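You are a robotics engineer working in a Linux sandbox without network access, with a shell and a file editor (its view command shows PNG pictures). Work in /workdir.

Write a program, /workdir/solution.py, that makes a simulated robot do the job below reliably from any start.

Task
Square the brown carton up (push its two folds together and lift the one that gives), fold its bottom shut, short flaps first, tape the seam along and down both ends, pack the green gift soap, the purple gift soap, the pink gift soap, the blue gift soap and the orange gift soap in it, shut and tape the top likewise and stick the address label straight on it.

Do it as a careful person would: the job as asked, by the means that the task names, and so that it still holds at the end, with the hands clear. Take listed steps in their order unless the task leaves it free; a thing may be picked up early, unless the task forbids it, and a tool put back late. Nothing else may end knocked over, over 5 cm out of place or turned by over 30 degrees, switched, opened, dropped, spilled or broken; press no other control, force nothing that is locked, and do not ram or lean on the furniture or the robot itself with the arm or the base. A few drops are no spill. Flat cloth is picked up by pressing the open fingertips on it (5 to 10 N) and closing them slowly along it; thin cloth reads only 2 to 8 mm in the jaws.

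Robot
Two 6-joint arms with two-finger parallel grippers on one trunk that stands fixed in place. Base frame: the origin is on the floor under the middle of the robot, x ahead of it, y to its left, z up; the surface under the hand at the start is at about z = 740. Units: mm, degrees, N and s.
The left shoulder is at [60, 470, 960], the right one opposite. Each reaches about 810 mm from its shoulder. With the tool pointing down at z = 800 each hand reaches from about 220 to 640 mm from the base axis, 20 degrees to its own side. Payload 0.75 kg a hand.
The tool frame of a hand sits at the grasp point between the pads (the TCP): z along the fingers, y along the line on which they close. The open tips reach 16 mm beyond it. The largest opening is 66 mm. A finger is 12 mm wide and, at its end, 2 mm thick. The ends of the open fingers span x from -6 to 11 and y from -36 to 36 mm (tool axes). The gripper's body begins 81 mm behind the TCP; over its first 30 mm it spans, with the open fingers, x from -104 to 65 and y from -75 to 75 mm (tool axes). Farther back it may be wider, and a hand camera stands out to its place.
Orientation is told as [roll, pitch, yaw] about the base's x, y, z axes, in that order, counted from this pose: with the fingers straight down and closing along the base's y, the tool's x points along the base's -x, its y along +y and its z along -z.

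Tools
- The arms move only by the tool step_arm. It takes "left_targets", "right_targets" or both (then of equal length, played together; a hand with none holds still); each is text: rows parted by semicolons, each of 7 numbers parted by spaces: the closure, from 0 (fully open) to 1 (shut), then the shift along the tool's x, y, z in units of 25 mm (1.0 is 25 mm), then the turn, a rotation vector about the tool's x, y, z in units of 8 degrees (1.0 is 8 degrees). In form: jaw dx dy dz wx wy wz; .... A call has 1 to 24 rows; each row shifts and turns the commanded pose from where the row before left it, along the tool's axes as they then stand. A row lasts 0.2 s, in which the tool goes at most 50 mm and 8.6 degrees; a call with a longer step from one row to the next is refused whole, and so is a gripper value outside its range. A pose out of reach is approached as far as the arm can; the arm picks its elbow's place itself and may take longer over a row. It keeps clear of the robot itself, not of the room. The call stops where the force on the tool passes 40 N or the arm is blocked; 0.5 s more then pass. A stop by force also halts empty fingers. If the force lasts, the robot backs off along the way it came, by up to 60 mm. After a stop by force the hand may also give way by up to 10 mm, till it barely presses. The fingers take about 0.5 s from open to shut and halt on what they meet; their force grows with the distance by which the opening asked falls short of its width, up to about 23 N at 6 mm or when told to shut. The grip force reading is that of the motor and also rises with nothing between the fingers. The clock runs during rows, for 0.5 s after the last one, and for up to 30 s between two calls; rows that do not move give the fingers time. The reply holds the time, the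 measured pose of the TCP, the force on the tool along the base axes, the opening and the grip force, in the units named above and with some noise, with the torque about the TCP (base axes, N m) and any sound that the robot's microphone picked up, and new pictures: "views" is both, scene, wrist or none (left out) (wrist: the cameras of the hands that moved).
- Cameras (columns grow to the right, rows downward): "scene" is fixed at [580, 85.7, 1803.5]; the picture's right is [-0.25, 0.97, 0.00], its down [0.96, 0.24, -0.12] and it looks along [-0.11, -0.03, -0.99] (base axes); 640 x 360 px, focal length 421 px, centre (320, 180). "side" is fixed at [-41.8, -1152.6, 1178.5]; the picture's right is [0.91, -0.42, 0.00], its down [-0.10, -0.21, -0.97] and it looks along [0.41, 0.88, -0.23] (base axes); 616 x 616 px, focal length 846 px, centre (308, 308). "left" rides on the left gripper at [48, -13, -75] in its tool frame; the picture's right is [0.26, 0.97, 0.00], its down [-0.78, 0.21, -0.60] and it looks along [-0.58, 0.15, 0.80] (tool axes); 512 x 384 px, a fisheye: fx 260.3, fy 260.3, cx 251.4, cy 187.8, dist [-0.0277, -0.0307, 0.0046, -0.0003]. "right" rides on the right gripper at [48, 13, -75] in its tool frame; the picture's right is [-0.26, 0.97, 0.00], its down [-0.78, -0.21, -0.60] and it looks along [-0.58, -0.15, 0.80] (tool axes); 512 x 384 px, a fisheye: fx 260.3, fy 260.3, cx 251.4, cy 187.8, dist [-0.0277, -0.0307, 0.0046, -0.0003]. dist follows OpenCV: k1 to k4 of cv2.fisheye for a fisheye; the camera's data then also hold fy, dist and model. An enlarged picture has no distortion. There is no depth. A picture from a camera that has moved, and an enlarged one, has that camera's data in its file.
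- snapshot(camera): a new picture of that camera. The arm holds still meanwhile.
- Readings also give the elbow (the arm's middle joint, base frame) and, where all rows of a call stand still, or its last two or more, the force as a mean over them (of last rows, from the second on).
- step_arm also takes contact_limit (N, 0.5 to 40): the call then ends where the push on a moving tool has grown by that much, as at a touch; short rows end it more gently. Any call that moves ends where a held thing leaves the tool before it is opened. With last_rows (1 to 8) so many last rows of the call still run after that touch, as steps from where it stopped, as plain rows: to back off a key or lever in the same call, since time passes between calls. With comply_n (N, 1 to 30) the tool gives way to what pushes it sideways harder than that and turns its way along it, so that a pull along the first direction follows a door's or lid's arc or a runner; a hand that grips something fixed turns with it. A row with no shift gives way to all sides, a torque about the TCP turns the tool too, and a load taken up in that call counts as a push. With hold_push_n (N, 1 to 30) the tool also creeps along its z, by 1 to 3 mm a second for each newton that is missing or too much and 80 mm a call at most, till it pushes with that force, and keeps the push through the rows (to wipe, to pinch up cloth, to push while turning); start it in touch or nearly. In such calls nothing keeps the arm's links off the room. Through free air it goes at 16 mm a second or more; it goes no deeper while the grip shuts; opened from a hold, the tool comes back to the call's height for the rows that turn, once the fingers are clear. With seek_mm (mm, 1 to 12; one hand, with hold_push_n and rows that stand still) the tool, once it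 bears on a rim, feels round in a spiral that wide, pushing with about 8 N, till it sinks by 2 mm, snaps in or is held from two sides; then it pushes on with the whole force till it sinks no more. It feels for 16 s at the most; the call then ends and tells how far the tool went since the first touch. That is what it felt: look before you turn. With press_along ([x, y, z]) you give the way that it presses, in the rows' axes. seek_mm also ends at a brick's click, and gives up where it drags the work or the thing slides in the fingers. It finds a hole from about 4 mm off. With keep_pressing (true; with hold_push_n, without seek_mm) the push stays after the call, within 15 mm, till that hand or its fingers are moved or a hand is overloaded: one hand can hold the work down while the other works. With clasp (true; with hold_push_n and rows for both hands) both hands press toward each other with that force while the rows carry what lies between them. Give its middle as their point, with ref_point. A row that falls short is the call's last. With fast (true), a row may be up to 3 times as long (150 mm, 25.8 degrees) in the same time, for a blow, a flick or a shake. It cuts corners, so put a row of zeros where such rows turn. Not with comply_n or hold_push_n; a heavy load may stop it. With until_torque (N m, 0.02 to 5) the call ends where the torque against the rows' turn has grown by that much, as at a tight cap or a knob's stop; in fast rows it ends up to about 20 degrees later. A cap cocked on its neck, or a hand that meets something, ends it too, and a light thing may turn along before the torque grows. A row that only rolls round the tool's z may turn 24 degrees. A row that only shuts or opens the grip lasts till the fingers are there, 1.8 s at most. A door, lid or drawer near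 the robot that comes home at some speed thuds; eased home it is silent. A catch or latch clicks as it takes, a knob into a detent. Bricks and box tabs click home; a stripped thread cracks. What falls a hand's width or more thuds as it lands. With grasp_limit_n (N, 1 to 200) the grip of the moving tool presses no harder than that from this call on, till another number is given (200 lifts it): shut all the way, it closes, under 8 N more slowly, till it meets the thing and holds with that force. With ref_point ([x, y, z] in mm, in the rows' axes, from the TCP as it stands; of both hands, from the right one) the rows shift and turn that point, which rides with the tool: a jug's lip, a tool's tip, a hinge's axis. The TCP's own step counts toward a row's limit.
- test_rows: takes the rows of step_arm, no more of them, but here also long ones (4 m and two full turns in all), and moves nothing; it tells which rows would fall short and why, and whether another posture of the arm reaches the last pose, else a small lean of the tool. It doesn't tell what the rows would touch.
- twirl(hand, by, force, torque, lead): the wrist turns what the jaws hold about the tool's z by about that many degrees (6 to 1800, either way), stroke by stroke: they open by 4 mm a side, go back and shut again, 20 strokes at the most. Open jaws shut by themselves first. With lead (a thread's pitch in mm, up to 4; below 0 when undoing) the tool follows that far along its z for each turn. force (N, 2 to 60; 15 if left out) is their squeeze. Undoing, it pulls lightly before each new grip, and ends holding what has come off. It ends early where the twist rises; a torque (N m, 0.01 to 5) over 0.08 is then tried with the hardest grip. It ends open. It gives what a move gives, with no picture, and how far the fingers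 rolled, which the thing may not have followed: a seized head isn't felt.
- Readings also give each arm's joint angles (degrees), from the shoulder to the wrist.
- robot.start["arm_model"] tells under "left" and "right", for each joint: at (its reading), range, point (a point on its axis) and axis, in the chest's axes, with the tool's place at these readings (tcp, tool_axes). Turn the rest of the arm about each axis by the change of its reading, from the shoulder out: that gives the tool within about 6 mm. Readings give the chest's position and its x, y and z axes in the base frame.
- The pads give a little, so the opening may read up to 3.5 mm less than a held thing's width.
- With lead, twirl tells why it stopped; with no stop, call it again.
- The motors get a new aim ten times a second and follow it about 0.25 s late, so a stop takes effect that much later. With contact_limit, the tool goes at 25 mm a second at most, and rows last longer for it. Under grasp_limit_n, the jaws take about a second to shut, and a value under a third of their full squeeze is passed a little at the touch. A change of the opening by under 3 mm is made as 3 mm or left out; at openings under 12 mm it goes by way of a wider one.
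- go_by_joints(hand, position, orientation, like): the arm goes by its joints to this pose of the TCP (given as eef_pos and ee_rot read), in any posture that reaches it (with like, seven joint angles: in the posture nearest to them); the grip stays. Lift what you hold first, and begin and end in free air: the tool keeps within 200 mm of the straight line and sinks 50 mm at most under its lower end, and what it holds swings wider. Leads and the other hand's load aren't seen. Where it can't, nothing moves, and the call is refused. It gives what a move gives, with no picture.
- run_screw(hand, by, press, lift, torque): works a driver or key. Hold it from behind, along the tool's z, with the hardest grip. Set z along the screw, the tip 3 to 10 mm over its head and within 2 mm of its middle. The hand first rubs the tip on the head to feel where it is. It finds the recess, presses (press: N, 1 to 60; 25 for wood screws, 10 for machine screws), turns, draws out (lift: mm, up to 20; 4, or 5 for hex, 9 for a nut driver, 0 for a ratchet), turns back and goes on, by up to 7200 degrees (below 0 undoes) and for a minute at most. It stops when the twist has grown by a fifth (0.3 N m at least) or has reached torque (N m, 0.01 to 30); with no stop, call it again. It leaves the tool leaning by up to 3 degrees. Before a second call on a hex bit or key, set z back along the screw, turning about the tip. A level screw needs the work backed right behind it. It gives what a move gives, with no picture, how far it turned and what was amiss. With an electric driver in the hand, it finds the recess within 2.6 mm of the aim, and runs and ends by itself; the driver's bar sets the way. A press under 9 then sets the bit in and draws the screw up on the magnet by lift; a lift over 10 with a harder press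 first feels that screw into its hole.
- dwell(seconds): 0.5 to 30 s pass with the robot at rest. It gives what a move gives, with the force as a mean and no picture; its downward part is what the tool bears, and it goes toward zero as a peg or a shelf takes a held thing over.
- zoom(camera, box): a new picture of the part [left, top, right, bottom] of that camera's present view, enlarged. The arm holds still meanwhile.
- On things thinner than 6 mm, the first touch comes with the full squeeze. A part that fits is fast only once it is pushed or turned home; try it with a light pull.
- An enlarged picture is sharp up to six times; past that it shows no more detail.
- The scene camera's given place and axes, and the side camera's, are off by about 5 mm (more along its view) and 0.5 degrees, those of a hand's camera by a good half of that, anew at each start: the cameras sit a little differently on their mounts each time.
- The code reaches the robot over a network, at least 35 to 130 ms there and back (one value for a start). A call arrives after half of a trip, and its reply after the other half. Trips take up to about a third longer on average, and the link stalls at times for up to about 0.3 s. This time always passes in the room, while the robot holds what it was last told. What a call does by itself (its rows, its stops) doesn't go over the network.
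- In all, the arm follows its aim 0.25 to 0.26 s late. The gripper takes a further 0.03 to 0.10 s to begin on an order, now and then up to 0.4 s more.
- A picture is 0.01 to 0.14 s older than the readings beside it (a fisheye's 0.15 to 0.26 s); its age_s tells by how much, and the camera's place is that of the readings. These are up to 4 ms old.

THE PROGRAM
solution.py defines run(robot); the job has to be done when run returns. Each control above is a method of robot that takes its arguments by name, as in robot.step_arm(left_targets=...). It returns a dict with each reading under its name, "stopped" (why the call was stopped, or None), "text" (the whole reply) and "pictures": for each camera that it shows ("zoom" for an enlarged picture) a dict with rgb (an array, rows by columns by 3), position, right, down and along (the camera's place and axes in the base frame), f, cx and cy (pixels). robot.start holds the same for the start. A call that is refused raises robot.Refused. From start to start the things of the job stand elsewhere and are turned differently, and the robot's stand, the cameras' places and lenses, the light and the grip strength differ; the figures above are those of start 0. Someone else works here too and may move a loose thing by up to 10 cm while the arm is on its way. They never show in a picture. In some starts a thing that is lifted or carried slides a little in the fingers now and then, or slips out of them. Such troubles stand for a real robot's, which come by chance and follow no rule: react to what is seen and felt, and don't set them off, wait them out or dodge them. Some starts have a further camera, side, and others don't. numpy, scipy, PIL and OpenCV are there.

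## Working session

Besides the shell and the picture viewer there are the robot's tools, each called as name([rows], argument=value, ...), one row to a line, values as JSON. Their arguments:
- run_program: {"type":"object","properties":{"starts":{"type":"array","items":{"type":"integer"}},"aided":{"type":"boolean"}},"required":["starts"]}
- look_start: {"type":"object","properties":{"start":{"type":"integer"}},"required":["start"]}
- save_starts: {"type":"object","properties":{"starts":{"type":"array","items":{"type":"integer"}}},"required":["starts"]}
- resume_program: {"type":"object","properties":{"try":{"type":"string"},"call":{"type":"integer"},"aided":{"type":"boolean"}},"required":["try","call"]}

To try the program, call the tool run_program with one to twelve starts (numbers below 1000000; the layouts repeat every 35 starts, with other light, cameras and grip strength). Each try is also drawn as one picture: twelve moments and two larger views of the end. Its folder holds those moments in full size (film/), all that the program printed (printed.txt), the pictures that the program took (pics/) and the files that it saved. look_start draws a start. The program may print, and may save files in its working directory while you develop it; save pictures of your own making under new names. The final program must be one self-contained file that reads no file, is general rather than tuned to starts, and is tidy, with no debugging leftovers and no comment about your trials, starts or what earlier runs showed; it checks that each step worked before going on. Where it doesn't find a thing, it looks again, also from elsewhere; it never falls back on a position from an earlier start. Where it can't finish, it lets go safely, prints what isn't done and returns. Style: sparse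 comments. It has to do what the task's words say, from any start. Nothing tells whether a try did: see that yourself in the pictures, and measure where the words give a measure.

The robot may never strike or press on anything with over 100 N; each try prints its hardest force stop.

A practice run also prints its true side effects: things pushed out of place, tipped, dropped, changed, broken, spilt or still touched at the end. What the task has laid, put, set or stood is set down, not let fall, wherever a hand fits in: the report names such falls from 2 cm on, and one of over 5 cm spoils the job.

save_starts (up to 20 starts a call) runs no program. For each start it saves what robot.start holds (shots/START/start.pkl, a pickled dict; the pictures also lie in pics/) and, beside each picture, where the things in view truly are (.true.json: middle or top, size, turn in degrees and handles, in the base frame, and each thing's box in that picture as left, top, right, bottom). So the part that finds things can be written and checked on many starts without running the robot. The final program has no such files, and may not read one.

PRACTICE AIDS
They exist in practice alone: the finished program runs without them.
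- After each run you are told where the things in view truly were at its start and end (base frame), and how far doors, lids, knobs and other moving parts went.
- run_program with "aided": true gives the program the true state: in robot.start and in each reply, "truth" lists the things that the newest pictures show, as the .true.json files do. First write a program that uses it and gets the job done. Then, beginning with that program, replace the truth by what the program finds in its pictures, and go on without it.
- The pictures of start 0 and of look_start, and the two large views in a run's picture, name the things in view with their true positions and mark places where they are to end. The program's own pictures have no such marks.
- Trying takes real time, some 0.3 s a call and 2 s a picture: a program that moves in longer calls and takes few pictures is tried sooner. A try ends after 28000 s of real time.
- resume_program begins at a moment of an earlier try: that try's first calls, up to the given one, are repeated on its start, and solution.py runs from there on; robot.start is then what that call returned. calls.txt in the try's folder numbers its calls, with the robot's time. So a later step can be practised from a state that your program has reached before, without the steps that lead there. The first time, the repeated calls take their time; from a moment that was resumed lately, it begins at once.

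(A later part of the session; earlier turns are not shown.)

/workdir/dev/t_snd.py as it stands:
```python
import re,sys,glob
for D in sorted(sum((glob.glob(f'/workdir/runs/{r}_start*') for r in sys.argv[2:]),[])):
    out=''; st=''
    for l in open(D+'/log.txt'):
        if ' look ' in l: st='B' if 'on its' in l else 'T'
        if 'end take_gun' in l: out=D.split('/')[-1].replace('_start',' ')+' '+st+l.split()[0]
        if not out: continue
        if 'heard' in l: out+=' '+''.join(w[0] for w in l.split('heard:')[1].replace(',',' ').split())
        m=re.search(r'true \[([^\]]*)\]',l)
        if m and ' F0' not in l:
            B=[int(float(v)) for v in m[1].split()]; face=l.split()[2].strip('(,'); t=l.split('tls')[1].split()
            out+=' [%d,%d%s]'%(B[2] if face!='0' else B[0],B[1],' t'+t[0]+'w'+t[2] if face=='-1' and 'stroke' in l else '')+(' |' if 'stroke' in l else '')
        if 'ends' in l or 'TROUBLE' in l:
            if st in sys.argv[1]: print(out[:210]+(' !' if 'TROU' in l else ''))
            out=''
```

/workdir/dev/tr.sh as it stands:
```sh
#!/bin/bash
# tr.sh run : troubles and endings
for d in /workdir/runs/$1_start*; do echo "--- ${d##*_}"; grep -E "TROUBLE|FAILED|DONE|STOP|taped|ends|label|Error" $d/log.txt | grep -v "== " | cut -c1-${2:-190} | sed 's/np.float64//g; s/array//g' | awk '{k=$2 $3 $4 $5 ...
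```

run_program(starts=[105,106,107,108,110,111,114,115,117,118,120,130], aided=true)

```text
start 105: the program ran to its end; ended at 1397 s after 834 calls; force stops 0; side effects: none; picture: runs/134_start105/film.png
truly, at the start (base frame, mm): brown carton middle [495.0, 65.0, 742.0], turned -90.0 degrees; green gift soap middle [445.0, 365.0, 764.0], turned -87.0 degrees; brown carton inside top [455.0, 65.0, 818.0], turned -90.0 degrees; purple gift soap middle [445.0, 255.0, 764.0], turned -94.0 degrees; pink gift soap middle [530.0, 365.0, 764.0], turned -92.0 degrees; blue gift soap middle [530.0, 255.0, 764.0], turned -85.0 degrees; orange gift soap middle [615.0, 310.0, 764.0], turned -88.0 degrees; address label middle [435.0, -421.0, 824.0], turned -90.0 degrees; brown carton back bottom flap middle [411.0, -85.0, 751.0], turned to 0.0 degrees (shut 90.0, open 0.0); brown carton right bottom flap middle [415.0, -120.0, 744.0], turned to -0.0 degrees (shut 90.0, open 0.0); brown carton back wall middle [495.0, -85.0, 751.0], turned to 178.0 degrees (shut 90.0, open 0.0); soap board middle [530.0, 310.0, 744.0], turned -90.0 degrees; brown carton right wall middle [495.0, -120.0, 744.0], turned to 2.0 degrees (shut 90.0, open 0.0); brown carton front bottom flap middle [411.0, 65.0, 742.0], turned to 0.0 degrees (shut 90.0, open 0.0); brown carton left bottom flap middle [415.0, 100.0, 748.0], turned to 0.0 degrees (shut 90.0, open 0.0); brown carton back top flap middle [579.0, -85.0, 751.0], turned to 0.0 degrees (shut 90.0, open 0.0)
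truly, at the end (base frame, mm): brown carton middle [366.0, -136.0, 787.0], turned 138.0 degrees; green gift soap middle [444.0, -144.0, 762.0], turned -135.0 degrees; brown carton inside top [418.0, -79.0, 748.0], turned 138.0 degrees; purple gift soap middle [345.0, -56.0, 762.0], turned -130.0 degrees; pink gift soap middle [395.0, -98.0, 758.0], turned -132.0 degrees; blue gift soap middle [438.0, -133.0, 792.0], turned -132.0 degrees; orange gift soap middle [357.0, -60.0, 792.0], turned -130.0 degrees; address label middle [388.0, -97.0, 835.0], turned -138.0 degrees
truly, parts that move: brown carton back bottom flap turns from 90 (shut) to 0 (open) degrees: 0 at the start, -1.7 to 90.3 on the way, 90 at the end; brown carton right bottom flap turns from 90 (shut) to 0 (open) degrees: -0 at the start, -0.1 to 147.2 on the way, 89.7 at the end; brown carton back wall turns from 90 (shut) to 0 (open) degrees: 178 at the start, 45 to 178 on the way, 92.5 at the end; brown carton right wall turns from 90 (shut) to 0 (open) degrees: 2 at the start, 2 to 135 on the way, 87.5 at the end; brown carton front bottom flap turns from 90 (shut) to 0 (open) degrees: 0 at the start, -7.7 to 90.3 on the way, 90 at the end; brown carton left bottom flap turns from 90 (shut) to 0 (open) degrees: 0 at the start, 0 to 153.7 on the way, 89.7 at the end; brown carton back top flap turns from 90 (shut) to 0 (open) degrees: 0 at the start, -59.3 to 90.3 on the way, 90.2 at the end; brown carton left wall turns from 90 (shut) to 0 (open) degrees: 2 at the start, 2 to 135 on the way, 87.5 at the end

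start 106: the program ran to its end; ended at 1436 s after 880 calls; force stops 0; side effects: none; picture: runs/134_start106/film.png
truly, at the start (base frame, mm): brown carton middle [351.0, 13.0, 742.0], turned -88.0 degrees; green gift soap middle [484.0, 169.0, 764.0], turned 5.0 degrees; brown carton inside top [311.0, 12.0, 818.0], turned -88.0 degrees; purple gift soap middle [594.0, 173.0, 764.0], turned -2.0 degrees; pink gift soap middle [481.0, 254.0, 764.0], turned 0.0 degrees; blue gift soap middle [591.0, 258.0, 764.0], turned 7.0 degrees; orange gift soap middle [533.0, 341.0, 764.0], turned 4.0 degrees; address label middle [325.0, -515.0, 824.0], turned -91.0 degrees; soap board middle [536.0, 256.0, 744.0], turned 2.0 degrees; brown carton back bottom flap middle [271.0, -139.0, 751.0], turned to 0.0 degrees (shut 90.0, open 0.0); brown carton back wall middle [355.0, -137.0, 751.0], turned to 178.0 degrees (shut 90.0, open 0.0); brown carton front bottom flap middle [267.0, 10.0, 742.0], turned to 0.0 degrees (shut 90.0, open 0.0); brown carton right bottom flap middle [276.0, -174.0, 744.0], turned to -0.0 degrees (shut 90.0, open 0.0); brown carton left bottom flap middle [270.0, 46.0, 748.0], turned to 0.0 degrees (shut 90.0, open 0.0); brown carton right wall middle [356.0, -173.0, 744.0], turned to 2.0 degrees (shut 90.0, open 0.0); brown carton left wall middle [350.0, 48.0, 748.0], turned to 2.0 degrees (shut 90.0, open 0.0)
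truly, at the end (base frame, mm): brown carton middle [332.0, -176.0, 787.0], turned 140.0 degrees; green gift soap middle [412.0, -172.0, 762.0], turned 45.0 degrees; brown carton inside top [381.0, -117.0, 748.0], turned 140.0 degrees; purple gift soap middle [313.0, -89.0, 762.0], turned -126.0 degrees; pink gift soap middle [366.0, -128.0, 758.0], turned 51.0 degrees; blue gift soap middle [408.0, -166.0, 792.0], turned -133.0 degrees; orange gift soap middle [326.0, -97.0, 792.0], turned 53.0 degrees; address label middle [359.0, -141.0, 835.0], turned -129.0 degrees; label feeder middle [351.0, -515.0, 786.0], turned -91.0 degrees
truly, parts that move: brown carton back bottom flap turns from 90 (shut) to 0 (open) degrees: 0 at the start, -2.5 to 90.4 on the way, 90 at the end; brown carton back wall turns from 90 (shut) to 0 (open) degrees: 178 at the start, 45.6 to 178 on the way, 91.2 at the end; brown carton front bottom flap turns from 90 (shut) to 0 (open) degrees: 0 at the start, -1.4 to 90.4 on the way, 90 at the end; brown carton right bottom flap turns from 90 (shut) to 0 (open) degrees: -0 at the start, -0 to 151.7 on the way, 89.7 at the end; brown carton left bottom flap turns from 90 (shut) to 0 (open) degrees: 0 at the start, 0 to 151 on the way, 89.7 at the end; brown carton right wall turns from 90 (shut) to 0 (open) degrees: 2 at the start, 2 to 134.4 on the way, 88.8 at the end; brown carton left wall turns from 90 (shut) to 0 (open) degrees: 2 at the start, 2 to 134.4 on the way, 88.8 at the end; brown carton back top flap turns from 90 (shut) to 0 (open) degrees: 0 at the start, -56.5 to 90.3 on the way, 90.2 at the end

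start 107: the program ran to its end; ended at 2031 s after 1259 calls; force stops 0; side effects: none; picture: runs/134_start107/film.png
truly, at the start (base frame, mm): green gift soap middle [426.0, 421.0, 764.0], turned -81.0 degrees; brown carton inside top [409.0, 99.0, 818.0], turned -113.0 degrees; purple gift soap middle [437.0, 312.0, 764.0], turned -88.0 degrees; pink gift soap middle [510.0, 431.0, 764.0], turned -86.0 degrees; blue gift soap middle [522.0, 321.0, 764.0], turned -79.0 degrees; orange gift soap middle [601.0, 385.0, 764.0], turned -82.0 degrees; address label middle [410.0, -429.0, 824.0], turned -92.0 degrees; brown carton back bottom flap middle [309.0, -21.0, 751.0], turned to 0.0 degrees (shut 90.0, open 0.0); brown carton back wall middle [386.0, -54.0, 751.0], turned to 178.0 degrees (shut 90.0, open 0.0); brown carton right bottom flap middle [299.0, -55.0, 744.0], turned to -0.0 degrees (shut 90.0, open 0.0); brown carton right wall middle [372.0, -87.0, 744.0], turned to 2.0 degrees (shut 90.0, open 0.0); brown carton back top flap middle [463.0, -87.0, 751.0], turned to 0.0 degrees (shut 90.0, open 0.0); brown carton front bottom flap middle [368.0, 117.0, 742.0], turned to 0.0 degrees (shut 90.0, open 0.0); brown carton right top flap middle [446.0, -118.0, 744.0], turned to -0.0 degrees (shut 90.0, open 0.0); brown carton left bottom flap middle [386.0, 147.0, 748.0], turned to 0.0 degrees (shut 90.0, open 0.0); brown carton left wall middle [459.0, 116.0, 748.0], turned to 2.0 degrees (shut 90.0, open 0.0)
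truly, at the end (base frame, mm): brown carton middle [354.0, -142.0, 787.0], turned 139.0 degrees; green gift soap middle [434.0, -144.0, 762.0], turned -132.0 degrees; brown carton inside top [404.0, -84.0, 748.0], turned 139.0 degrees; purple gift soap middle [339.0, -63.0, 762.0], turned -131.0 degrees; pink gift soap middle [388.0, -102.0, 758.0], turned -131.0 degrees; blue gift soap middle [424.0, -138.0, 792.0], turned -134.0 degrees; orange gift soap middle [348.0, -66.0, 792.0], turned -128.0 degrees; address label middle [375.0, -102.0, 835.0], turned -132.0 degrees
truly, parts that move: brown carton back bottom flap turns from 90 (shut) to 0 (open) degrees: 0 at the start, -1.7 to 90.4 on the way, 90 at the end; brown carton back wall turns from 90 (shut) to 0 (open) degrees: 178 at the start, 45 to 178 on the way, 91.6 at the end; brown carton right bottom flap turns from 90 (shut) to 0 (open) degrees: -0 at the start, -0 to 145.6 on the way, 89.7 at the end; brown carton right wall turns from 90 (shut) to 0 (open) degrees: 2 at the start, 2 to 135 on the way, 88.5 at the end; brown carton back top flap turns from 90 (shut) to 0 (open) degrees: 0 at the start, -58.1 to 90.3 on the way, 90.2 at the end; brown carton front bottom flap turns from 90 (shut) to 0 (open) degrees: 0 at the start, -4.2 to 90.3 on the way, 90 at the end; brown carton right top flap turns from 90 (shut) to 0 (open) degrees: -0 at the start, -0.2 to 106 on the way, 89.9 at the end; brown carton left bottom flap turns from 90 (shut) to 0 (open) degrees: 0 at the start, 0 to 152.7 on the way, 89.7 at the end

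start 108: the program ran to its end; ended at 1534 s after 888 calls; force stops 0; side effects: none; picture: runs/134_start108/film.png
truly, at the start (base frame, mm): brown carton middle [445.0, 65.0, 742.0], turned -90.0 degrees; green gift soap middle [340.0, 258.0, 764.0], turned -5.0 degrees; brown carton inside top [405.0, 65.0, 818.0], turned -90.0 degrees; purple gift soap middle [449.0, 242.0, 764.0], turned -13.0 degrees; pink gift soap middle [353.0, 342.0, 764.0], turned -11.0 degrees; blue gift soap middle [461.0, 326.0, 764.0], turned -3.0 degrees; orange gift soap middle [420.0, 418.0, 764.0], turned -6.0 degrees; address label middle [362.0, -396.0, 824.0], turned -90.0 degrees; brown carton back bottom flap middle [361.0, -85.0, 751.0], turned to 0.0 degrees (shut 90.0, open 0.0); brown carton back wall middle [445.0, -85.0, 751.0], turned to 178.0 degrees (shut 90.0, open 0.0); brown carton front bottom flap middle [361.0, 65.0, 742.0], turned to 0.0 degrees (shut 90.0, open 0.0); brown carton left bottom flap middle [365.0, 100.0, 748.0], turned to 0.0 degrees (shut 90.0, open 0.0); brown carton left wall middle [445.0, 100.0, 748.0], turned to 2.0 degrees (shut 90.0, open 0.0); brown carton back top flap middle [529.0, -85.0, 751.0], turned to 0.0 degrees (shut 90.0, open 0.0); soap board middle [407.0, 334.0, 744.0], turned -9.0 degrees; brown carton front top flap middle [529.0, 65.0, 742.0], turned to 0.0 degrees (shut 90.0, open 0.0)
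truly, at the end (base frame, mm): brown carton middle [349.0, -119.0, 787.0], turned 141.0 degrees; green gift soap middle [439.0, -119.0, 762.0], turned 51.0 degrees; brown carton inside top [397.0, -59.0, 748.0], turned 141.0 degrees; purple gift soap middle [327.0, -38.0, 762.0], turned -125.0 degrees; pink gift soap middle [382.0, -78.0, 758.0], turned -128.0 degrees; blue gift soap middle [427.0, -109.0, 792.0], turned 51.0 degrees; orange gift soap middle [339.0, -44.0, 792.0], turned -129.0 degrees; address label middle [378.0, -85.0, 835.0], turned -129.0 degrees
truly, parts that move: brown carton back bottom flap turns from 90 (shut) to 0 (open) degrees: 0 at the start, -1.6 to 90.4 on the way, 90 at the end; brown carton back wall turns from 90 (shut) to 0 (open) degrees: 178 at the start, 45 to 178 on the way, 91.9 at the end; brown carton front bottom flap turns from 90 (shut) to 0 (open) degrees: 0 at the start, -6.7 to 90.4 on the way, 90 at the end; brown carton left bottom flap turns from 90 (shut) to 0 (open) degrees: 0 at the start, -0.1 to 148.6 on the way, 89.7 at the end; brown carton left wall turns from 90 (shut) to 0 (open) degrees: 2 at the start, 2 to 135 on the way, 88.1 at the end; brown carton back top flap turns from 90 (shut) to 0 (open) degrees: 0 at the start, -59.8 to 90.3 on the way, 90.2 at the end; brown carton front top flap turns from 90 (shut) to 0 (open) degrees: 0 at the start, -54.5 to 90.3 on the way, 90.3 at the end; brown carton left top flap turns from 90 (shut) to 0 (open) degrees: 0 at the start, 0 to 105.9 on the way, 89.9 at the end

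start 110: the program ran to its end; ended at 1391 s after 809 calls; force stops 0; side effects: none; picture: runs/134_start110/film.png
truly, at the start (base frame, mm): brown carton middle [496.0, 58.0, 742.0], turned -104.0 degrees; green gift soap middle [394.0, 383.0, 764.0], turned -72.0 degrees; brown carton inside top [457.0, 68.0, 818.0], turned -104.0 degrees; purple gift soap middle [423.0, 276.0, 764.0], turned -79.0 degrees; pink gift soap middle [476.0, 405.0, 764.0], turned -77.0 degrees; blue gift soap middle [505.0, 299.0, 764.0], turned -70.0 degrees; orange gift soap middle [572.0, 374.0, 764.0], turned -73.0 degrees; address label middle [421.0, -417.0, 824.0], turned -90.0 degrees; brown carton back bottom flap middle [377.0, -66.0, 751.0], turned to 0.0 degrees (shut 90.0, open 0.0); brown carton right bottom flap middle [372.0, -101.0, 744.0], turned to -0.0 degrees (shut 90.0, open 0.0); brown carton back wall middle [459.0, -87.0, 751.0], turned to 178.0 degrees (shut 90.0, open 0.0); soap board middle [490.0, 352.0, 744.0], turned -75.0 degrees; brown carton front bottom flap middle [414.0, 79.0, 742.0], turned to 0.0 degrees (shut 90.0, open 0.0); brown carton left bottom flap middle [427.0, 112.0, 748.0], turned to 0.0 degrees (shut 90.0, open 0.0); brown carton left wall middle [504.0, 92.0, 748.0], turned to 2.0 degrees (shut 90.0, open 0.0); brown carton back top flap middle [540.0, -108.0, 751.0], turned to 0.0 degrees (shut 90.0, open 0.0)
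truly, at the end (base frame, mm): brown carton middle [369.0, -131.0, 787.0], turned 140.0 degrees; green gift soap middle [454.0, -133.0, 762.0], turned -130.0 degrees; brown carton inside top [419.0, -72.0, 748.0], turned 140.0 degrees; purple gift soap middle [351.0, -45.0, 762.0], turned -128.0 degrees; pink gift soap middle [402.0, -88.0, 758.0], turned -130.0 degrees; blue gift soap middle [444.0, -124.0, 792.0], turned -129.0 degrees; orange gift soap middle [362.0, -53.0, 792.0], turned -129.0 degrees; address label middle [394.0, -94.0, 835.0], turned -131.0 degrees
truly, parts that move: brown carton back bottom flap turns from 90 (shut) to 0 (open) degrees: 0 at the start, -1.7 to 90.4 on the way, 90 at the end; brown carton right bottom flap turns from 90 (shut) to 0 (open) degrees: -0 at the start, -0 to 147.6 on the way, 89.7 at the end; brown carton back wall turns from 90 (shut) to 0 (open) degrees: 178 at the start, 45 to 178 on the way, 92.4 at the end; brown carton front bottom flap turns from 90 (shut) to 0 (open) degrees: 0 at the start, -4.9 to 90.4 on the way, 90 at the end; brown carton left bottom flap turns from 90 (shut) to 0 (open) degrees: 0 at the start, 0 to 153.6 on the way, 89.7 at the end; brown carton left wall turns from 90 (shut) to 0 (open) degrees: 2 at the start, 2 to 135 on the way, 87.6 at the end; brown carton back top flap turns from 90 (shut) to 0 (open) degrees: 0 at the start, -59.5 to 90.3 on the way, 90.2 at the end; brown carton left top flap turns from 90 (shut) to 0 (open) degrees: 0 at the start, 0 to 105.8 on the way, 90 at the end

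start 111: the program ran to its end; ended at 1430 s after 866 calls; force stops 0; side effects: none; picture: runs/134_start111/film.png
truly, at the start (base frame, mm): brown carton middle [459.0, 7.0, 742.0], turned -76.0 degrees; green gift soap middle [695.0, 395.0, 764.0], turned -171.0 degrees; brown carton inside top [420.0, -2.0, 818.0], turned -76.0 degrees; purple gift soap middle [585.0, 383.0, 764.0], turned -178.0 degrees; pink gift soap middle [704.0, 310.0, 764.0], turned -176.0 degrees; blue gift soap middle [594.0, 298.0, 764.0], turned -169.0 degrees; orange gift soap middle [658.0, 220.0, 764.0], turned -172.0 degrees; address label middle [417.0, -476.0, 824.0], turned -91.0 degrees; brown carton front bottom flap middle [377.0, -13.0, 742.0], turned to 0.0 degrees (shut 90.0, open 0.0); brown carton left bottom flap middle [373.0, 22.0, 748.0], turned to 0.0 degrees (shut 90.0, open 0.0); brown carton back bottom flap middle [414.0, -159.0, 751.0], turned to 0.0 degrees (shut 90.0, open 0.0); brown carton left wall middle [450.0, 41.0, 748.0], turned to 2.0 degrees (shut 90.0, open 0.0); brown carton right bottom flap middle [427.0, -192.0, 744.0], turned to -0.0 degrees (shut 90.0, open 0.0); brown carton back wall middle [496.0, -138.0, 751.0], turned to 178.0 degrees (shut 90.0, open 0.0); brown carton right wall middle [504.0, -172.0, 744.0], turned to 2.0 degrees (shut 90.0, open 0.0); brown carton left top flap middle [527.0, 61.0, 748.0], turned to 0.0 degrees (shut 90.0, open 0.0)
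truly, at the end (base frame, mm): brown carton middle [360.0, -178.0, 787.0], turned 136.0 degrees; green gift soap middle [439.0, -175.0, 762.0], turned 50.0 degrees; brown carton inside top [414.0, -123.0, 748.0], turned 136.0 degrees; purple gift soap middle [352.0, -95.0, 762.0], turned 46.0 degrees; pink gift soap middle [405.0, -131.0, 758.0], turned 50.0 degrees; blue gift soap middle [441.0, -184.0, 792.0], turned 52.0 degrees; orange gift soap middle [360.0, -88.0, 792.0], turned 39.0 degrees; address label middle [384.0, -140.0, 835.0], turned -135.0 degrees
truly, parts that move: brown carton front bottom flap turns from 90 (shut) to 0 (open) degrees: 0 at the start, -4.8 to 90.3 on the way, 90 at the end; brown carton left bottom flap turns from 90 (shut) to 0 (open) degrees: 0 at the start, 0 to 150.6 on the way, 89.7 at the end; brown carton back bottom flap turns from 90 (shut) to 0 (open) degrees: 0 at the start, -2.5 to 90.3 on the way, 90 at the end; brown carton left wall turns from 90 (shut) to 0 (open) degrees: 2 at the start, 2 to 135 on the way, 88.1 at the end; brown carton right bottom flap turns from 90 (shut) to 0 (open) degrees: -0 at the start, -0 to 147.1 on the way, 89.7 at the end; brown carton back wall turns from 90 (shut) to 0 (open) degrees: 178 at the start, 45 to 178 on the way, 91.9 at the end; brown carton right wall turns from 90 (shut) to 0 (open) degrees: 2 at the start, 2 to 135 on the way, 88.1 at the end; brown carton left top flap turns from 90 (shut) to 0 (open) degrees: 0 at the start, 0 to 103.3 on the way, 89.9 at the end

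start 114: the program ran to its end; ended at 1456 s after 875 calls; force stops 0; side effects: none; picture: runs/134_start114/film.png
truly, at the start (base frame, mm): brown carton middle [451.0, 45.0, 742.0], turned -80.0 degrees; green gift soap middle [569.0, 422.0, 764.0], turned -177.0 degrees; brown carton inside top [412.0, 38.0, 818.0], turned -80.0 degrees; purple gift soap middle [459.0, 421.0, 764.0], turned 176.0 degrees; pink gift soap middle [569.0, 337.0, 764.0], turned 178.0 degrees; blue gift soap middle [459.0, 336.0, 764.0], turned -175.0 degrees; orange gift soap middle [514.0, 252.0, 764.0], turned -178.0 degrees; address label middle [423.0, -426.0, 824.0], turned -90.0 degrees; brown carton back bottom flap middle [394.0, -117.0, 751.0], turned to 0.0 degrees (shut 90.0, open 0.0); brown carton front bottom flap middle [369.0, 31.0, 742.0], turned to 0.0 degrees (shut 90.0, open 0.0); brown carton right bottom flap middle [404.0, -151.0, 744.0], turned to -0.0 degrees (shut 90.0, open 0.0); brown carton left bottom flap middle [366.0, 66.0, 748.0], turned to 0.0 degrees (shut 90.0, open 0.0); brown carton back wall middle [477.0, -103.0, 751.0], turned to 178.0 degrees (shut 90.0, open 0.0); brown carton right wall middle [483.0, -137.0, 744.0], turned to 2.0 degrees (shut 90.0, open 0.0); brown carton left wall middle [445.0, 80.0, 748.0], turned to 2.0 degrees (shut 90.0, open 0.0); brown carton back top flap middle [560.0, -88.0, 751.0], turned to 0.0 degrees (shut 90.0, open 0.0)
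truly, at the end (base frame, mm): brown carton middle [369.0, -132.0, 787.0], turned 136.0 degrees; green gift soap middle [452.0, -144.0, 762.0], turned 45.0 degrees; brown carton inside top [422.0, -76.0, 748.0], turned 136.0 degrees; purple gift soap middle [354.0, -43.0, 762.0], turned 39.0 degrees; pink gift soap middle [404.0, -93.0, 758.0], turned 46.0 degrees; blue gift soap middle [444.0, -128.0, 792.0], turned -137.0 degrees; orange gift soap middle [366.0, -57.0, 792.0], turned 50.0 degrees; address label middle [395.0, -90.0, 835.0], turned -138.0 degrees
truly, parts that move: brown carton back bottom flap turns from 90 (shut) to 0 (open) degrees: 0 at the start, -2 to 90.3 on the way, 90 at the end; brown carton front bottom flap turns from 90 (shut) to 0 (open) degrees: 0 at the start, -1.5 to 90.3 on the way, 90 at the end; brown carton right bottom flap turns from 90 (shut) to 0 (open) degrees: -0 at the start, -0.2 to 148.2 on the way, 89.7 at the end; brown carton left bottom flap turns from 90 (shut) to 0 (open) degrees: 0 at the start, -1 to 146.9 on the way, 89.7 at the end; brown carton back wall turns from 90 (shut) to 0 (open) degrees: 178 at the start, 46.2 to 178 on the way, 91.8 at the end; brown carton right wall turns from 90 (shut) to 0 (open) degrees: 2 at the start, 2 to 133.8 on the way, 88.2 at the end; brown carton left wall turns from 90 (shut) to 0 (open) degrees: 2 at the start, 2 to 133.8 on the way, 88.2 at the end; brown carton back top flap turns from 90 (shut) to 0 (open) degrees: 0 at the start, -59.4 to 90.3 on the way, 90.2 at the end

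start 115: the program ran to its end; ended at 1371 s after 828 calls; force stops 0; side effects: none; picture: runs/134_start115/film.png
truly, at the start (base frame, mm): brown carton middle [453.0, -69.0, 742.0], turned -92.0 degrees; green gift soap middle [342.0, 292.0, 764.0], turned -90.0 degrees; brown carton inside top [413.0, -68.0, 818.0], turned -92.0 degrees; purple gift soap middle [336.0, 183.0, 764.0], turned -97.0 degrees; pink gift soap middle [427.0, 288.0, 764.0], turned -95.0 degrees; blue gift soap middle [421.0, 178.0, 764.0], turned -88.0 degrees; orange gift soap middle [509.0, 229.0, 764.0], turned -91.0 degrees; address label middle [366.0, -528.0, 824.0], turned -90.0 degrees; soap board middle [424.0, 233.0, 744.0], turned -93.0 degrees; brown carton front bottom flap middle [369.0, -66.0, 742.0], turned to 0.0 degrees (shut 90.0, open 0.0); brown carton left bottom flap middle [374.0, -31.0, 748.0], turned to 0.0 degrees (shut 90.0, open 0.0); brown carton back bottom flap middle [364.0, -216.0, 751.0], turned to 0.0 degrees (shut 90.0, open 0.0); brown carton left wall middle [454.0, -34.0, 748.0], turned to 2.0 degrees (shut 90.0, open 0.0); brown carton right bottom flap middle [366.0, -251.0, 744.0], turned to -0.0 degrees (shut 90.0, open 0.0); brown carton back wall middle [448.0, -219.0, 751.0], turned to 178.0 degrees (shut 90.0, open 0.0); brown carton right wall middle [446.0, -254.0, 744.0], turned to 2.0 degrees (shut 90.0, open 0.0)
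truly, at the end (base frame, mm): brown carton middle [338.0, -168.0, 787.0], turned 137.0 degrees; green gift soap middle [420.0, -170.0, 762.0], turned -135.0 degrees; brown carton inside top [390.0, -112.0, 748.0], turned 137.0 degrees; purple gift soap middle [329.0, -77.0, 762.0], turned -133.0 degrees; pink gift soap middle [373.0, -126.0, 758.0], turned -133.0 degrees; blue gift soap middle [417.0, -156.0, 792.0], turned -131.0 degrees; orange gift soap middle [334.0, -87.0, 792.0], turned -136.0 degrees; address label middle [363.0, -130.0, 835.0], turned -138.0 degrees; label feeder middle [392.0, -528.0, 786.0], turned -90.0 degrees
truly, parts that move: brown carton front bottom flap turns from 90 (shut) to 0 (open) degrees: 0 at the start, -2.8 to 90.3 on the way, 90 at the end; brown carton left bottom flap turns from 90 (shut) to 0 (open) degrees: 0 at the start, 0 to 149.9 on the way, 89.7 at the end; brown carton back bottom flap turns from 90 (shut) to 0 (open) degrees: 0 at the start, -1.7 to 90.3 on the way, 90 at the end; brown carton left wall turns from 90 (shut) to 0 (open) degrees: 2 at the start, 2 to 135 on the way, 87.5 at the end; brown carton right bottom flap turns from 90 (shut) to 0 (open) degrees: -0 at the start, -0 to 149.8 on the way, 89.7 at the end; brown carton back wall turns from 90 (shut) to 0 (open) degrees: 178 at the start, 45 to 178 on the way, 92.5 at the end; brown carton right wall turns from 90 (shut) to 0 (open) degrees: 2 at the start, 2 to 135 on the way, 87.5 at the end; brown carton left top flap turns from 90 (shut) to 0 (open) degrees: 0 at the start, 0 to 105.7 on the way, 89.9 at the end

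start 117: the program ran to its end; ended at 1432 s after 852 calls; force stops 0; side effects: none; picture: runs/134_start117/film.png
truly, at the start (base frame, mm): brown carton middle [466.0, -23.0, 742.0], turned -97.0 degrees; green gift soap middle [372.0, 318.0, 764.0], turned -100.0 degrees; brown carton inside top [427.0, -18.0, 818.0], turned -97.0 degrees; purple gift soap middle [348.0, 211.0, 764.0], turned -107.0 degrees; pink gift soap middle [455.0, 300.0, 764.0], turned -105.0 degrees; blue gift soap middle [431.0, 192.0, 764.0], turned -98.0 degrees; orange gift soap middle [526.0, 227.0, 764.0], turned -101.0 degrees; address label middle [375.0, -502.0, 824.0], turned -88.0 degrees; brown carton back bottom flap middle [365.0, -161.0, 751.0], turned to 0.0 degrees (shut 90.0, open 0.0); brown carton right bottom flap middle [364.0, -197.0, 744.0], turned to -0.0 degrees (shut 90.0, open 0.0); brown carton front bottom flap middle [383.0, -12.0, 742.0], turned to 0.0 degrees (shut 90.0, open 0.0); soap board middle [443.0, 246.0, 744.0], turned -103.0 degrees; brown carton back wall middle [448.0, -171.0, 751.0], turned to 178.0 degrees (shut 90.0, open 0.0); brown carton left bottom flap middle [391.0, 22.0, 748.0], turned to 0.0 degrees (shut 90.0, open 0.0); brown carton left wall middle [470.0, 12.0, 748.0], turned to 2.0 degrees (shut 90.0, open 0.0); brown carton back top flap middle [531.0, -182.0, 751.0], turned to 0.0 degrees (shut 90.0, open 0.0)
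truly, at the end (base frame, mm): brown carton middle [337.0, -169.0, 787.0], turned 138.0 degrees; green gift soap middle [424.0, -165.0, 762.0], turned -131.0 degrees; brown carton inside top [388.0, -112.0, 748.0], turned 138.0 degrees; purple gift soap middle [323.0, -81.0, 762.0], turned -126.0 degrees; pink gift soap middle [374.0, -122.0, 758.0], turned -130.0 degrees; blue gift soap middle [417.0, -154.0, 792.0], turned -132.0 degrees; orange gift soap middle [332.0, -88.0, 792.0], turned -131.0 degrees; address label middle [365.0, -134.0, 835.0], turned -131.0 degrees; label feeder middle [402.0, -501.0, 786.0], turned -88.0 degrees
truly, parts that move: brown carton back bottom flap turns from 90 (shut) to 0 (open) degrees: 0 at the start, -1.6 to 90.3 on the way, 90 at the end; brown carton right bottom flap turns from 90 (shut) to 0 (open) degrees: -0 at the start, -0 to 151.2 on the way, 89.7 at the end; brown carton front bottom flap turns from 90 (shut) to 0 (open) degrees: 0 at the start, -5.6 to 90.3 on the way, 90 at the end; brown carton back wall turns from 90 (shut) to 0 (open) degrees: 178 at the start, 45 to 178 on the way, 92.4 at the end; brown carton left bottom flap turns from 90 (shut) to 0 (open) degrees: 0 at the start, 0 to 149.2 on the way, 89.7 at the end; brown carton left wall turns from 90 (shut) to 0 (open) degrees: 2 at the start, 2 to 135 on the way, 87.6 at the end; brown carton back top flap turns from 90 (shut) to 0 (open) degrees: 0 at the start, -59.8 to 90.3 on the way, 90.2 at the end; brown carton left top flap turns from 90 (shut) to 0 (open) degrees: 0 at the start, 0 to 104.3 on the way, 89.9 at the end

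start 118: the program ran to its end; ended at 1455 s after 876 calls; force stops 0; side effects: none; picture: runs/134_start118/film.png
truly, at the start (base frame, mm): brown carton middle [407.0, -11.0, 742.0], turned -96.0 degrees; green gift soap middle [378.0, 288.0, 764.0], turned -82.0 degrees; brown carton inside top [368.0, -6.0, 818.0], turned -96.0 degrees; purple gift soap middle [389.0, 178.0, 764.0], turned -89.0 degrees; pink gift soap middle [463.0, 296.0, 764.0], turned -87.0 degrees; blue gift soap middle [473.0, 186.0, 764.0], turned -80.0 degrees; orange gift soap middle [553.0, 249.0, 764.0], turned -83.0 degrees; address label middle [368.0, -500.0, 824.0], turned -89.0 degrees; soap board middle [468.0, 241.0, 744.0], turned -85.0 degrees; brown carton back bottom flap middle [308.0, -150.0, 751.0], turned to 0.0 degrees (shut 90.0, open 0.0); brown carton front bottom flap middle [324.0, -1.0, 742.0], turned to 0.0 degrees (shut 90.0, open 0.0); brown carton left bottom flap middle [332.0, 33.0, 748.0], turned to 0.0 degrees (shut 90.0, open 0.0); brown carton right bottom flap middle [308.0, -186.0, 744.0], turned to -0.0 degrees (shut 90.0, open 0.0); brown carton back wall middle [391.0, -160.0, 751.0], turned to 178.0 degrees (shut 90.0, open 0.0); brown carton left wall middle [411.0, 24.0, 748.0], turned to 2.0 degrees (shut 90.0, open 0.0); brown carton right wall middle [387.0, -195.0, 744.0], turned to 2.0 degrees (shut 90.0, open 0.0)
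truly, at the end (base frame, mm): brown carton middle [346.0, -161.0, 787.0], turned 138.0 degrees; green gift soap middle [425.0, -166.0, 762.0], turned -135.0 degrees; brown carton inside top [397.0, -104.0, 748.0], turned 138.0 degrees; purple gift soap middle [335.0, -73.0, 762.0], turned -132.0 degrees; pink gift soap middle [379.0, -123.0, 758.0], turned -129.0 degrees; blue gift soap middle [422.0, -155.0, 792.0], turned -137.0 degrees; orange gift soap middle [336.0, -86.0, 792.0], turned -136.0 degrees; address label middle [376.0, -130.0, 835.0], turned -131.0 degrees; label feeder middle [394.0, -499.0, 786.0], turned -89.0 degrees
truly, parts that move: brown carton back bottom flap turns from 90 (shut) to 0 (open) degrees: 0 at the start, -1.6 to 90.4 on the way, 90 at the end; brown carton front bottom flap turns from 90 (shut) to 0 (open) degrees: 0 at the start, -6.5 to 90.4 on the way, 90 at the end; brown carton left bottom flap turns from 90 (shut) to 0 (open) degrees: 0 at the start, 0 to 148.8 on the way, 89.7 at the end; brown carton right bottom flap turns from 90 (shut) to 0 (open) degrees: -0 at the start, -0 to 153.1 on the way, 89.7 at the end; brown carton back wall turns from 90 (shut) to 0 (open) degrees: 178 at the start, 45 to 178 on the way, 91.8 at the end; brown carton left wall turns from 90 (shut) to 0 (open) degrees: 2 at the start, 2 to 135 on the way, 88.2 at the end; brown carton right wall turns from 90 (shut) to 0 (open) degrees: 2 at the start, 2 to 135 on the way, 88.2 at the end; brown carton left top flap turns from 90 (shut) to 0 (open) degrees: 0 at the start, 0 to 105.7 on the way, 89.9 at the end

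start 120: the program ran to its end; ended at 1436 s after 834 calls; force stops 0; side effects: none; picture: runs/134_start120/film.png
truly, at the start (base frame, mm): brown carton middle [406.0, 13.0, 742.0], turned -77.0 degrees; green gift soap middle [578.0, 235.0, 764.0], turned 82.0 degrees; brown carton inside top [368.0, 4.0, 818.0], turned -77.0 degrees; purple gift soap middle [599.0, 343.0, 764.0], turned 75.0 degrees; pink gift soap middle [495.0, 251.0, 764.0], turned 77.0 degrees; blue gift soap middle [515.0, 359.0, 764.0], turned 84.0 degrees; orange gift soap middle [422.0, 320.0, 764.0], turned 81.0 degrees; address label middle [343.0, -479.0, 824.0], turned -88.0 degrees; brown carton front bottom flap middle [325.0, -6.0, 742.0], turned to 0.0 degrees (shut 90.0, open 0.0); brown carton left bottom flap middle [321.0, 29.0, 748.0], turned to 0.0 degrees (shut 90.0, open 0.0); brown carton left wall middle [398.0, 47.0, 748.0], turned to 2.0 degrees (shut 90.0, open 0.0); brown carton back bottom flap middle [360.0, -152.0, 751.0], turned to 0.0 degrees (shut 90.0, open 0.0); brown carton back wall middle [441.0, -133.0, 751.0], turned to 178.0 degrees (shut 90.0, open 0.0); brown carton right bottom flap middle [371.0, -185.0, 744.0], turned to -0.0 degrees (shut 90.0, open 0.0); brown carton left top flap middle [476.0, 66.0, 748.0], turned to 0.0 degrees (shut 90.0, open 0.0); brown carton front top flap middle [488.0, 33.0, 742.0], turned to 0.0 degrees (shut 90.0, open 0.0)
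truly, at the end (base frame, mm): brown carton middle [326.0, -175.0, 787.0], turned 138.0 degrees; green gift soap middle [409.0, -176.0, 762.0], turned 47.0 degrees; brown carton inside top [376.0, -118.0, 748.0], turned 138.0 degrees; purple gift soap middle [304.0, -90.0, 762.0], turned -125.0 degrees; pink gift soap middle [361.0, -130.0, 758.0], turned 49.0 degrees; blue gift soap middle [404.0, -167.0, 792.0], turned 50.0 degrees; orange gift soap middle [320.0, -93.0, 792.0], turned 49.0 degrees; address label middle [348.0, -138.0, 835.0], turned -137.0 degrees; label feeder middle [369.0, -479.0, 786.0], turned -88.0 degrees
truly, parts that move: brown carton front bottom flap turns from 90 (shut) to 0 (open) degrees: 0 at the start, -6 to 90.3 on the way, 90 at the end; brown carton left bottom flap turns from 90 (shut) to 0 (open) degrees: 0 at the start, 0 to 148.9 on the way, 89.7 at the end; brown carton left wall turns from 90 (shut) to 0 (open) degrees: 2 at the start, 2 to 135 on the way, 88.1 at the end; brown carton back bottom flap turns from 90 (shut) to 0 (open) degrees: 0 at the start, -2.9 to 90.3 on the way, 90 at the end; brown carton back wall turns from 90 (shut) to 0 (open) degrees: 178 at the start, 45 to 178 on the way, 92 at the end; brown carton right bottom flap turns from 90 (shut) to 0 (open) degrees: -0 at the start, -0.1 to 147.6 on the way, 89.7 at the end; brown carton left top flap turns from 90 (shut) to 0 (open) degrees: 0 at the start, 0 to 105.7 on the way, 89.9 at the end; brown carton front top flap turns from 90 (shut) to 0 (open) degrees: 0 at the start, -55.5 to 90.3 on the way, 90.2 at the end

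start 130: the program ran to its end; ended at 1447 s after 891 calls; force stops 0; side effects: none; picture: runs/134_start130/film.png
truly, at the start (base frame, mm): brown carton middle [398.0, 137.0, 742.0], turned -85.0 degrees; green gift soap middle [392.0, 437.0, 764.0], turned -88.0 degrees; brown carton inside top [359.0, 134.0, 818.0], turned -85.0 degrees; purple gift soap middle [390.0, 327.0, 764.0], turned -95.0 degrees; pink gift soap middle [477.0, 436.0, 764.0], turned -93.0 degrees; blue gift soap middle [475.0, 326.0, 764.0], turned -86.0 degrees; orange gift soap middle [561.0, 379.0, 764.0], turned -89.0 degrees; address label middle [331.0, -388.0, 824.0], turned -90.0 degrees; brown carton back bottom flap middle [327.0, -19.0, 751.0], turned to 0.0 degrees (shut 90.0, open 0.0); brown carton back wall middle [411.0, -12.0, 751.0], turned to 178.0 degrees (shut 90.0, open 0.0); brown carton right bottom flap middle [334.0, -54.0, 744.0], turned to -0.0 degrees (shut 90.0, open 0.0); brown carton back top flap middle [494.0, -5.0, 751.0], turned to 0.0 degrees (shut 90.0, open 0.0); brown carton front bottom flap middle [315.0, 130.0, 742.0], turned to 0.0 degrees (shut 90.0, open 0.0); soap board middle [476.0, 381.0, 744.0], turned -91.0 degrees; brown carton right top flap middle [493.0, -41.0, 744.0], turned to -0.0 degrees (shut 90.0, open 0.0); brown carton left bottom flap middle [316.0, 165.0, 748.0], turned to 0.0 degrees (shut 90.0, open 0.0)
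truly, at the end (base frame, mm): brown carton middle [329.0, -114.0, 787.0], turned 144.0 degrees; green gift soap middle [419.0, -105.0, 762.0], turned -125.0 degrees; brown carton inside top [374.0, -52.0, 748.0], turned 144.0 degrees; purple gift soap middle [310.0, -25.0, 762.0], turned -126.0 degrees; pink gift soap middle [361.0, -66.0, 758.0], turned -126.0 degrees; blue gift soap middle [405.0, -97.0, 792.0], turned -123.0 degrees; orange gift soap middle [319.0, -32.0, 792.0], turned -124.0 degrees; address label middle [355.0, -78.0, 835.0], turned -126.0 degrees
truly, parts that move: brown carton back bottom flap turns from 90 (shut) to 0 (open) degrees: 0 at the start, -1.9 to 90.4 on the way, 90 at the end; brown carton back wall turns from 90 (shut) to 0 (open) degrees: 178 at the start, 45 to 178 on the way, 91.2 at the end; brown carton right bottom flap turns from 90 (shut) to 0 (open) degrees: -0 at the start, -0 to 147.6 on the way, 89.7 at the end; brown carton back top flap turns from 90 (shut) to 0 (open) degrees: 0 at the start, -59.7 to 90.3 on the way, 90.2 at the end; brown carton front bottom flap turns from 90 (shut) to 0 (open) degrees: 0 at the start, -4.7 to 90.5 on the way, 90 at the end; brown carton right top flap turns from 90 (shut) to 0 (open) degrees: -0 at the start, -0 to 106 on the way, 89.9 at the end; brown carton left bottom flap turns from 90 (shut) to 0 (open) degrees: 0 at the start, 0 to 155.4 on the way, 89.7 at the end; brown carton left wall turns from 90 (shut) to 0 (open) degrees: 2 at the start, 2 to 135 on the way, 88.8 at the end
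```

```bash
cd /workdir; dev/tr.sh 134 200 | grep -v -E "label|taped 1.00|ends \{1, -1\}|STOP"; cd dev; python3 t_land.py 134; python3 t_snd.py T 134; python3 t_snd.py B 134; for s in 105 115 120 114; do grep -A30 "== 18" ../runs/134_start$s/log.txt | cut -c1-110 | sed 's/np.float64//;s/array//' | tr '\n' '|'; echo; done
```

```text
--- start105
#834 DONE t1395 real1878
--- start106
#880 DONE t1434 real1899
--- start107
#468 TROUBLE the pink soap is not under the hand ['<lambda>:1186', 'pack:1708', 'put_soap:1719', 'take_soap:1747'] l[507. 425. 839.] gap65.6 r[ 301. -657. 1176.] gap36.4
#829 ends {-1}
#892 TROUBLE the gun does not sit well in the jaws ['tape:1489', 'run_tape:2075', 'run_tape:1540', 'bring:1139'] l[ 212.  755. 1235.] gap66.0 r[ 434. -316.  921.] gap36.0
#1052 ends {-1}
#1259 DONE t2029 real2949
--- start108
#662 TROUBLE a long flap stands up ['fold_top:1810', 'leave_long_flaps:1472'] l[ 339.  633. 1282.] gap0.0 r[ 354. -598. 1282.] gap0.0
#888 DONE t1532 real2036
--- start110
#809 DONE t1389 real1853
--- start111
#866 DONE t1428 real1847
--- start114
#875 DONE t1454 real1890
--- start115
#828 DONE t1369 real1762
--- start117
#529 TROUBLE stopped in row 6 (left hand): the held thing left the tool; the commanded pose is now the measured one ['<lambda>:1186', 'pack:1708', 'put_soap:1721', 'move:1997'] l[532. 224. 923.] gap19
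#852 DONE t1430 real1899
--- start118
#487 TROUBLE stopped in row 6 (left hand): the held thing left the tool; the commanded pose is now the measured one ['<lambda>:1186', 'pack:1708', 'put_soap:1721', 'move:1997'] l[473. 293. 905.] gap19
#876 DONE t1453 real1925
--- start120
#332 taped 0.99
#775 taped 0.99
#834 DONE t1433 real1904
--- start130
#471 TROUBLE the pink soap is not well in the jaws ['<lambda>:1186', 'pack:1708', 'put_soap:1719', 'take_soap:1753'] l[472. 435. 775.] gap0.0 r[ 302. -657. 1177.] gap36.3
#891 DONE t1445 real1997
face -1 n 26 first believed -1.1±2.3 true 0.4±3.6 diff 1.5±2.0 end 1.9±2.8
   134_start130 772 -46 N32 -7/-10(p-0) -2/-2(p0) -8/-12(p1) -0/+2(p2) True 4.0
face 0 n 26 first believed -0.7±2.0 true -0.1±2.8 diff 0.6±2.5 end 0.7±4.5
   134_start106 329 30 N23 -8/-4(p5) -1/+2(p-0) True 2.0
face 1 n 26 first believed 2.2±4.1 true 2.4±3.3 diff 0.2±3.6 end -0.8±4.9
   134_start107 826 -16 N25 +8/+3(p6) +3/-8(p8) +2/-8(p8) -0/-10(p9) False -11.0
   134_start107 1049 -16 N24 +8/+0(p7) +4/-7(p8) +1/-9(p8) -0/-9(p8) False -11.0
   134_start107 1182 -16 N24 +7/+2(p7) +6/-4(p8) True -11.0
   134_start114 354 -16 N33 +8/+7(p3) -0/-2(p2) +1/-1(p3) True 3.0
134 105 T#699 r [-48,0] sr r [-6,2 t-48w2] | r [-91,1] rr rr [22,-2] | [23,-2] r r [102,0] | r [-21,3] r sr [-66,2] | s
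134 106 T#741 r [-50,-2] sr r [-6,-2 t-48w1] | r [-87,0] rr rr [19,-1] | [21,-5] r r [98,9] | r r [-18,1] r rsr [-59,8] | s
134 107 T#708 r [-51,-5] sr r [-14,-2 t-47w1] | r [-91,4] rr rr [23,-2] | [24,-3] r r [100,-5] | r [-19,3] [-21,-8] sr sr [-20,-8] r sr sr [-20,-10] r sr [-64,-11] | s
134 107 T#875 !
134 107 T#932 r [-47,0] sr r [-7,-1 t-47w2] | r [-90,2] rr rr [25,-6] | [25,-6] rr r [100,1] | r [-26,0] [-23,-7] sr sr [-23,-9] r sr sr [-20,-9] r sr [-62,-11] | s
134 107 T#1102 r sr [-47,-2] sr r [-6,0 t-48w2] | r [-92,-3] rr rr [28,-2] | [27,-3] r r [101,0] | r [-24,2] [-21,-4] rsr [-62,-11] | s
134 108 T#752 r [-49,0] sr r [-8,2 t-48w1] | r r [-92,0] rr rr [22,-1] | [21,2] r r [96,-2] | r [-24,1] r sr [-70,0] | rs
134 110 T#673 r [-49,-2] sr r [-6,5 t-48w1] | r [-92,4] rr rr [30,0] | [31,0] r r [107,2] | r r [-18,6] r sr [-64,5] | s
134 111 T#728 r [-43,0] r r [6,3 t-50w0] | r r [-95,-7] rr rr [28,-9] | [30,-9] r r [100,-2] | r [-20,-1] r sr [-59,-3] | s
134 114 T#734 r [-41,8] r r [9,6 t-50w1] | r [-93,4] r rr [22,-2] | [22,-6] r r [94,4] | r [-13,4] r rsr [-58,0] | s
134 115 T#693 r [-48,3] sr r [-6,4 t-49w2] | r [-93,0] rr rr [22,1] | [24,4] r r [101,4] | r [-23,6] r sr [-71,2] | rs
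134 117 T#714 r [-48,2] sr r [-6,1 t-49w2] | r [-97,-5] rr rr [17,1] | [18,1] r r [91,3] | r [-18,-1] r sr [-60,-1] | s
134 118 T#737 r [-50,1] sr r [-10,2 t-47w2] | r [-92,0] rr rr [24,1] | [26,-3] r r [97,3] | r [-23,10] r sr [-67,2] | s
134 120 T#692 r [-50,-5] sr r [-13,-3 t-47w3] | r [-93,-6] rr rr [27,-5] | [26,-10] r r [106,-10] | r [-25,-2] rsr [-71,-4] | r s
134 130 T#704 r [-57,-10] r [-54,-2] r sr sr [-53,-12] [-52,2] sr r [-16,4 t-48w1] | r r r [-94,0] r rr [19,4] | [21,-4] r r [93,11] | r [-22,4] r sr [-64,3] | s
134 105 B#253 [-46,2] r r [-4,0 t-50w-2] | r [-100,1] rr rr [16,-1] | [16,2] r r [94,7] | r [-20,-4] r [-65,-5] | s
134 106 B#270 [-46,1] r r [-5,5 t-49w-3] | r [-81,2] rr rr [21,-5] | [23,-4] [33,2] r r [98,2] | r [-12,2] r r [-52,7] | s
134 107 B#258 r [-45,0] r r [-6,1 t-48w-2] | r [-96,0] rr rrr [22,4] | [23,0] r r [102,0] | r r r [-17,-3] r [-58,3] | s
134 108 B#262 [-48,3] r r [-6,4 t-50w-4] | r [-92,-1] rr rr [23,4] | [23,-1] r r [96,13] | r [-24,3] r [-66,-1] | s
134 110 B#246 [-47,4] r r [-2,4 t-50w-2] | r [-100,0] rr rr [17,7] | r [22,6] r r [96,8] | r [-18,6] r [-63,3] | s
134 111 B#281 [-46,-1] r r [-5,-4 t-49w-1] | r [-95,1] rr rr [25,-1] | [24,0] r r [99,1] | r [-16,-1] r [-57,-3] | s
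134 114 B#258 r [-38,5] r r [14,2 t-52w-1] | [-94,0] rr rr [21,0] | r [22,0] r r [94,2] | r [-12,7] [-14,-2] [-13,-1] r r [-57,3] | s
134 115 B#253 [-47,0] r r [-5,4 t-49w-1] | r r [-89,3] r rr [23,-1] | [25,3] r r [101,-1] | r [-22,4] r [-66,-1] | s
134 117 B#243 [-47,2] r r [-4,0 t-50w-2] | r [-96,0] rr rr [13,0] | [16,-4] r r [89,0] | r [-22,0] r [-63,-2] | s
134 118 B#257 [-49,7] r r [-9,6 t-48w-3] | r [-94,-1] rr rr [20,5] | [21,5] r r [99,4] | r [-24,7] r [-67,1] | s
134 120 B#250 [-48,0] r r [-7,5 t-49w-3] | r [-86,2] r rr [25,-6] | [27,-3] r r [99,0] | r [-21,3] r [-62,-4] | s
134 130 B#255 [-53,0] r r [-8,1 t-49w-2] | r [-99,-3] rr rr [20,3] | [20,2] r rr [93,-2] | r r [-21,2] r [-66,-3] | s
#780 == 18 stick the label on t1281 real1707|#781 label (([-0., -0.]), (-0.3))|#788 gap 2.7 N 32.4 lag [ 0.3 -1.2 -2.2]|#809 gap 0.0 N 25.7 lag [ 0.4 -1.1  0.3]|#814 look standi [409 -75  48  92  90  90  90  90] moved [0 0 0] true-est [ 5.5 -3.5 -1. ] 3 w88 b[? ? ? 90] t|#815 label (([-4.,  3.]), (-6.0))|#816 label (([-4.,  3.]), (-6.0))|#833 look standi [410 -74  48  92  90  90  90  90] moved [1 1 0] true-est [ 5.4 -3.2 -1. ] 2 w? b[? 90 90 ?] t|#834 label (([1., 1.]), (0.1))|#834 DONE t1395 real1878|
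#774 == 18 stick the label on t1257 real1611|#775 label (([ 0., -0.]), (0.3))|#784 gap 1.6 N 32.8 lag [ 0.2 -0.7 -2.3]|#804 gap 0.0 N 26.1 lag [-0.9 -1.1 -1.5]|#809 look standi [ 391 -107   48   92   90   90   90   90] moved [1 0 0] true-est [-3.1 -3.1 -1. ] 1 w88 b[? ?|#810 label (([-3.,  3.]), (-5.2))|#811 label (([-3.,  3.]), (-5.2))|#827 look standi [ 390 -107   48   92   90   90   90   90] moved [0 0 0] true-est [-2.2 -2.7 -1. ] 2 w? b[? 90|#828 label (([0., 0.]), (0.1))|#828 DONE t1369 real1762|
#775 == 18 stick the label on t1315 real1737|#776 label (([ 0., -0.]), (1.5))|#785 gap 1.4 N 33.3 lag [ 0.4 -0.3 -2.7]|#809 gap 0.0 N 24.9 lag [-0.1  0.9 -1. ]|#814 look standi [ 373 -116   49   92   90   90   90   90] moved [1 1 0] true-est [ 1.8 -0.5 -1. ] 1 w88 b[? ?|#815 label (([-3.,  2.]), (-5.9))|#816 label (([-3.,  2.]), (-5.9))|#833 look standi [ 373 -115   49   92   90   90   90   90] moved [0 1 0] true-est [ 1.8 -0.7 -1. ] 2 w? b[? 90|#834 label (([1., 0.]), (0.3))|#834 DONE t1433 real1904|
#817 == 18 stick the label on t1333 real1728|#818 label (([-0., -0.]), (-0.2))|#828 gap 1.9 N 32.4 lag [ 1.4 -0.9 -2.7]|#850 gap 0.0 N 24.4 lag [ 2.4 -0.4 -1.1]|#855 look standi [429 -75  46  93  90  90  90  90] moved [ 1 -1  1] true-est [-9.5  0.4 -1. ] 2 w88 b[? ? ? 90|#856 label (([-4.,  7.]), (-4.6))|#857 label (([-4.,  7.]), (-4.6))|#874 look standi [428 -75  45  93  90  90  90  90] moved [-1  1 -1] true-est [-7.9 -0.5 -1. ] 3 w? b[? 90 90 ?|#875 label (([0., 0.]), (0.1))|#875 DONE t1454 real1890|
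```

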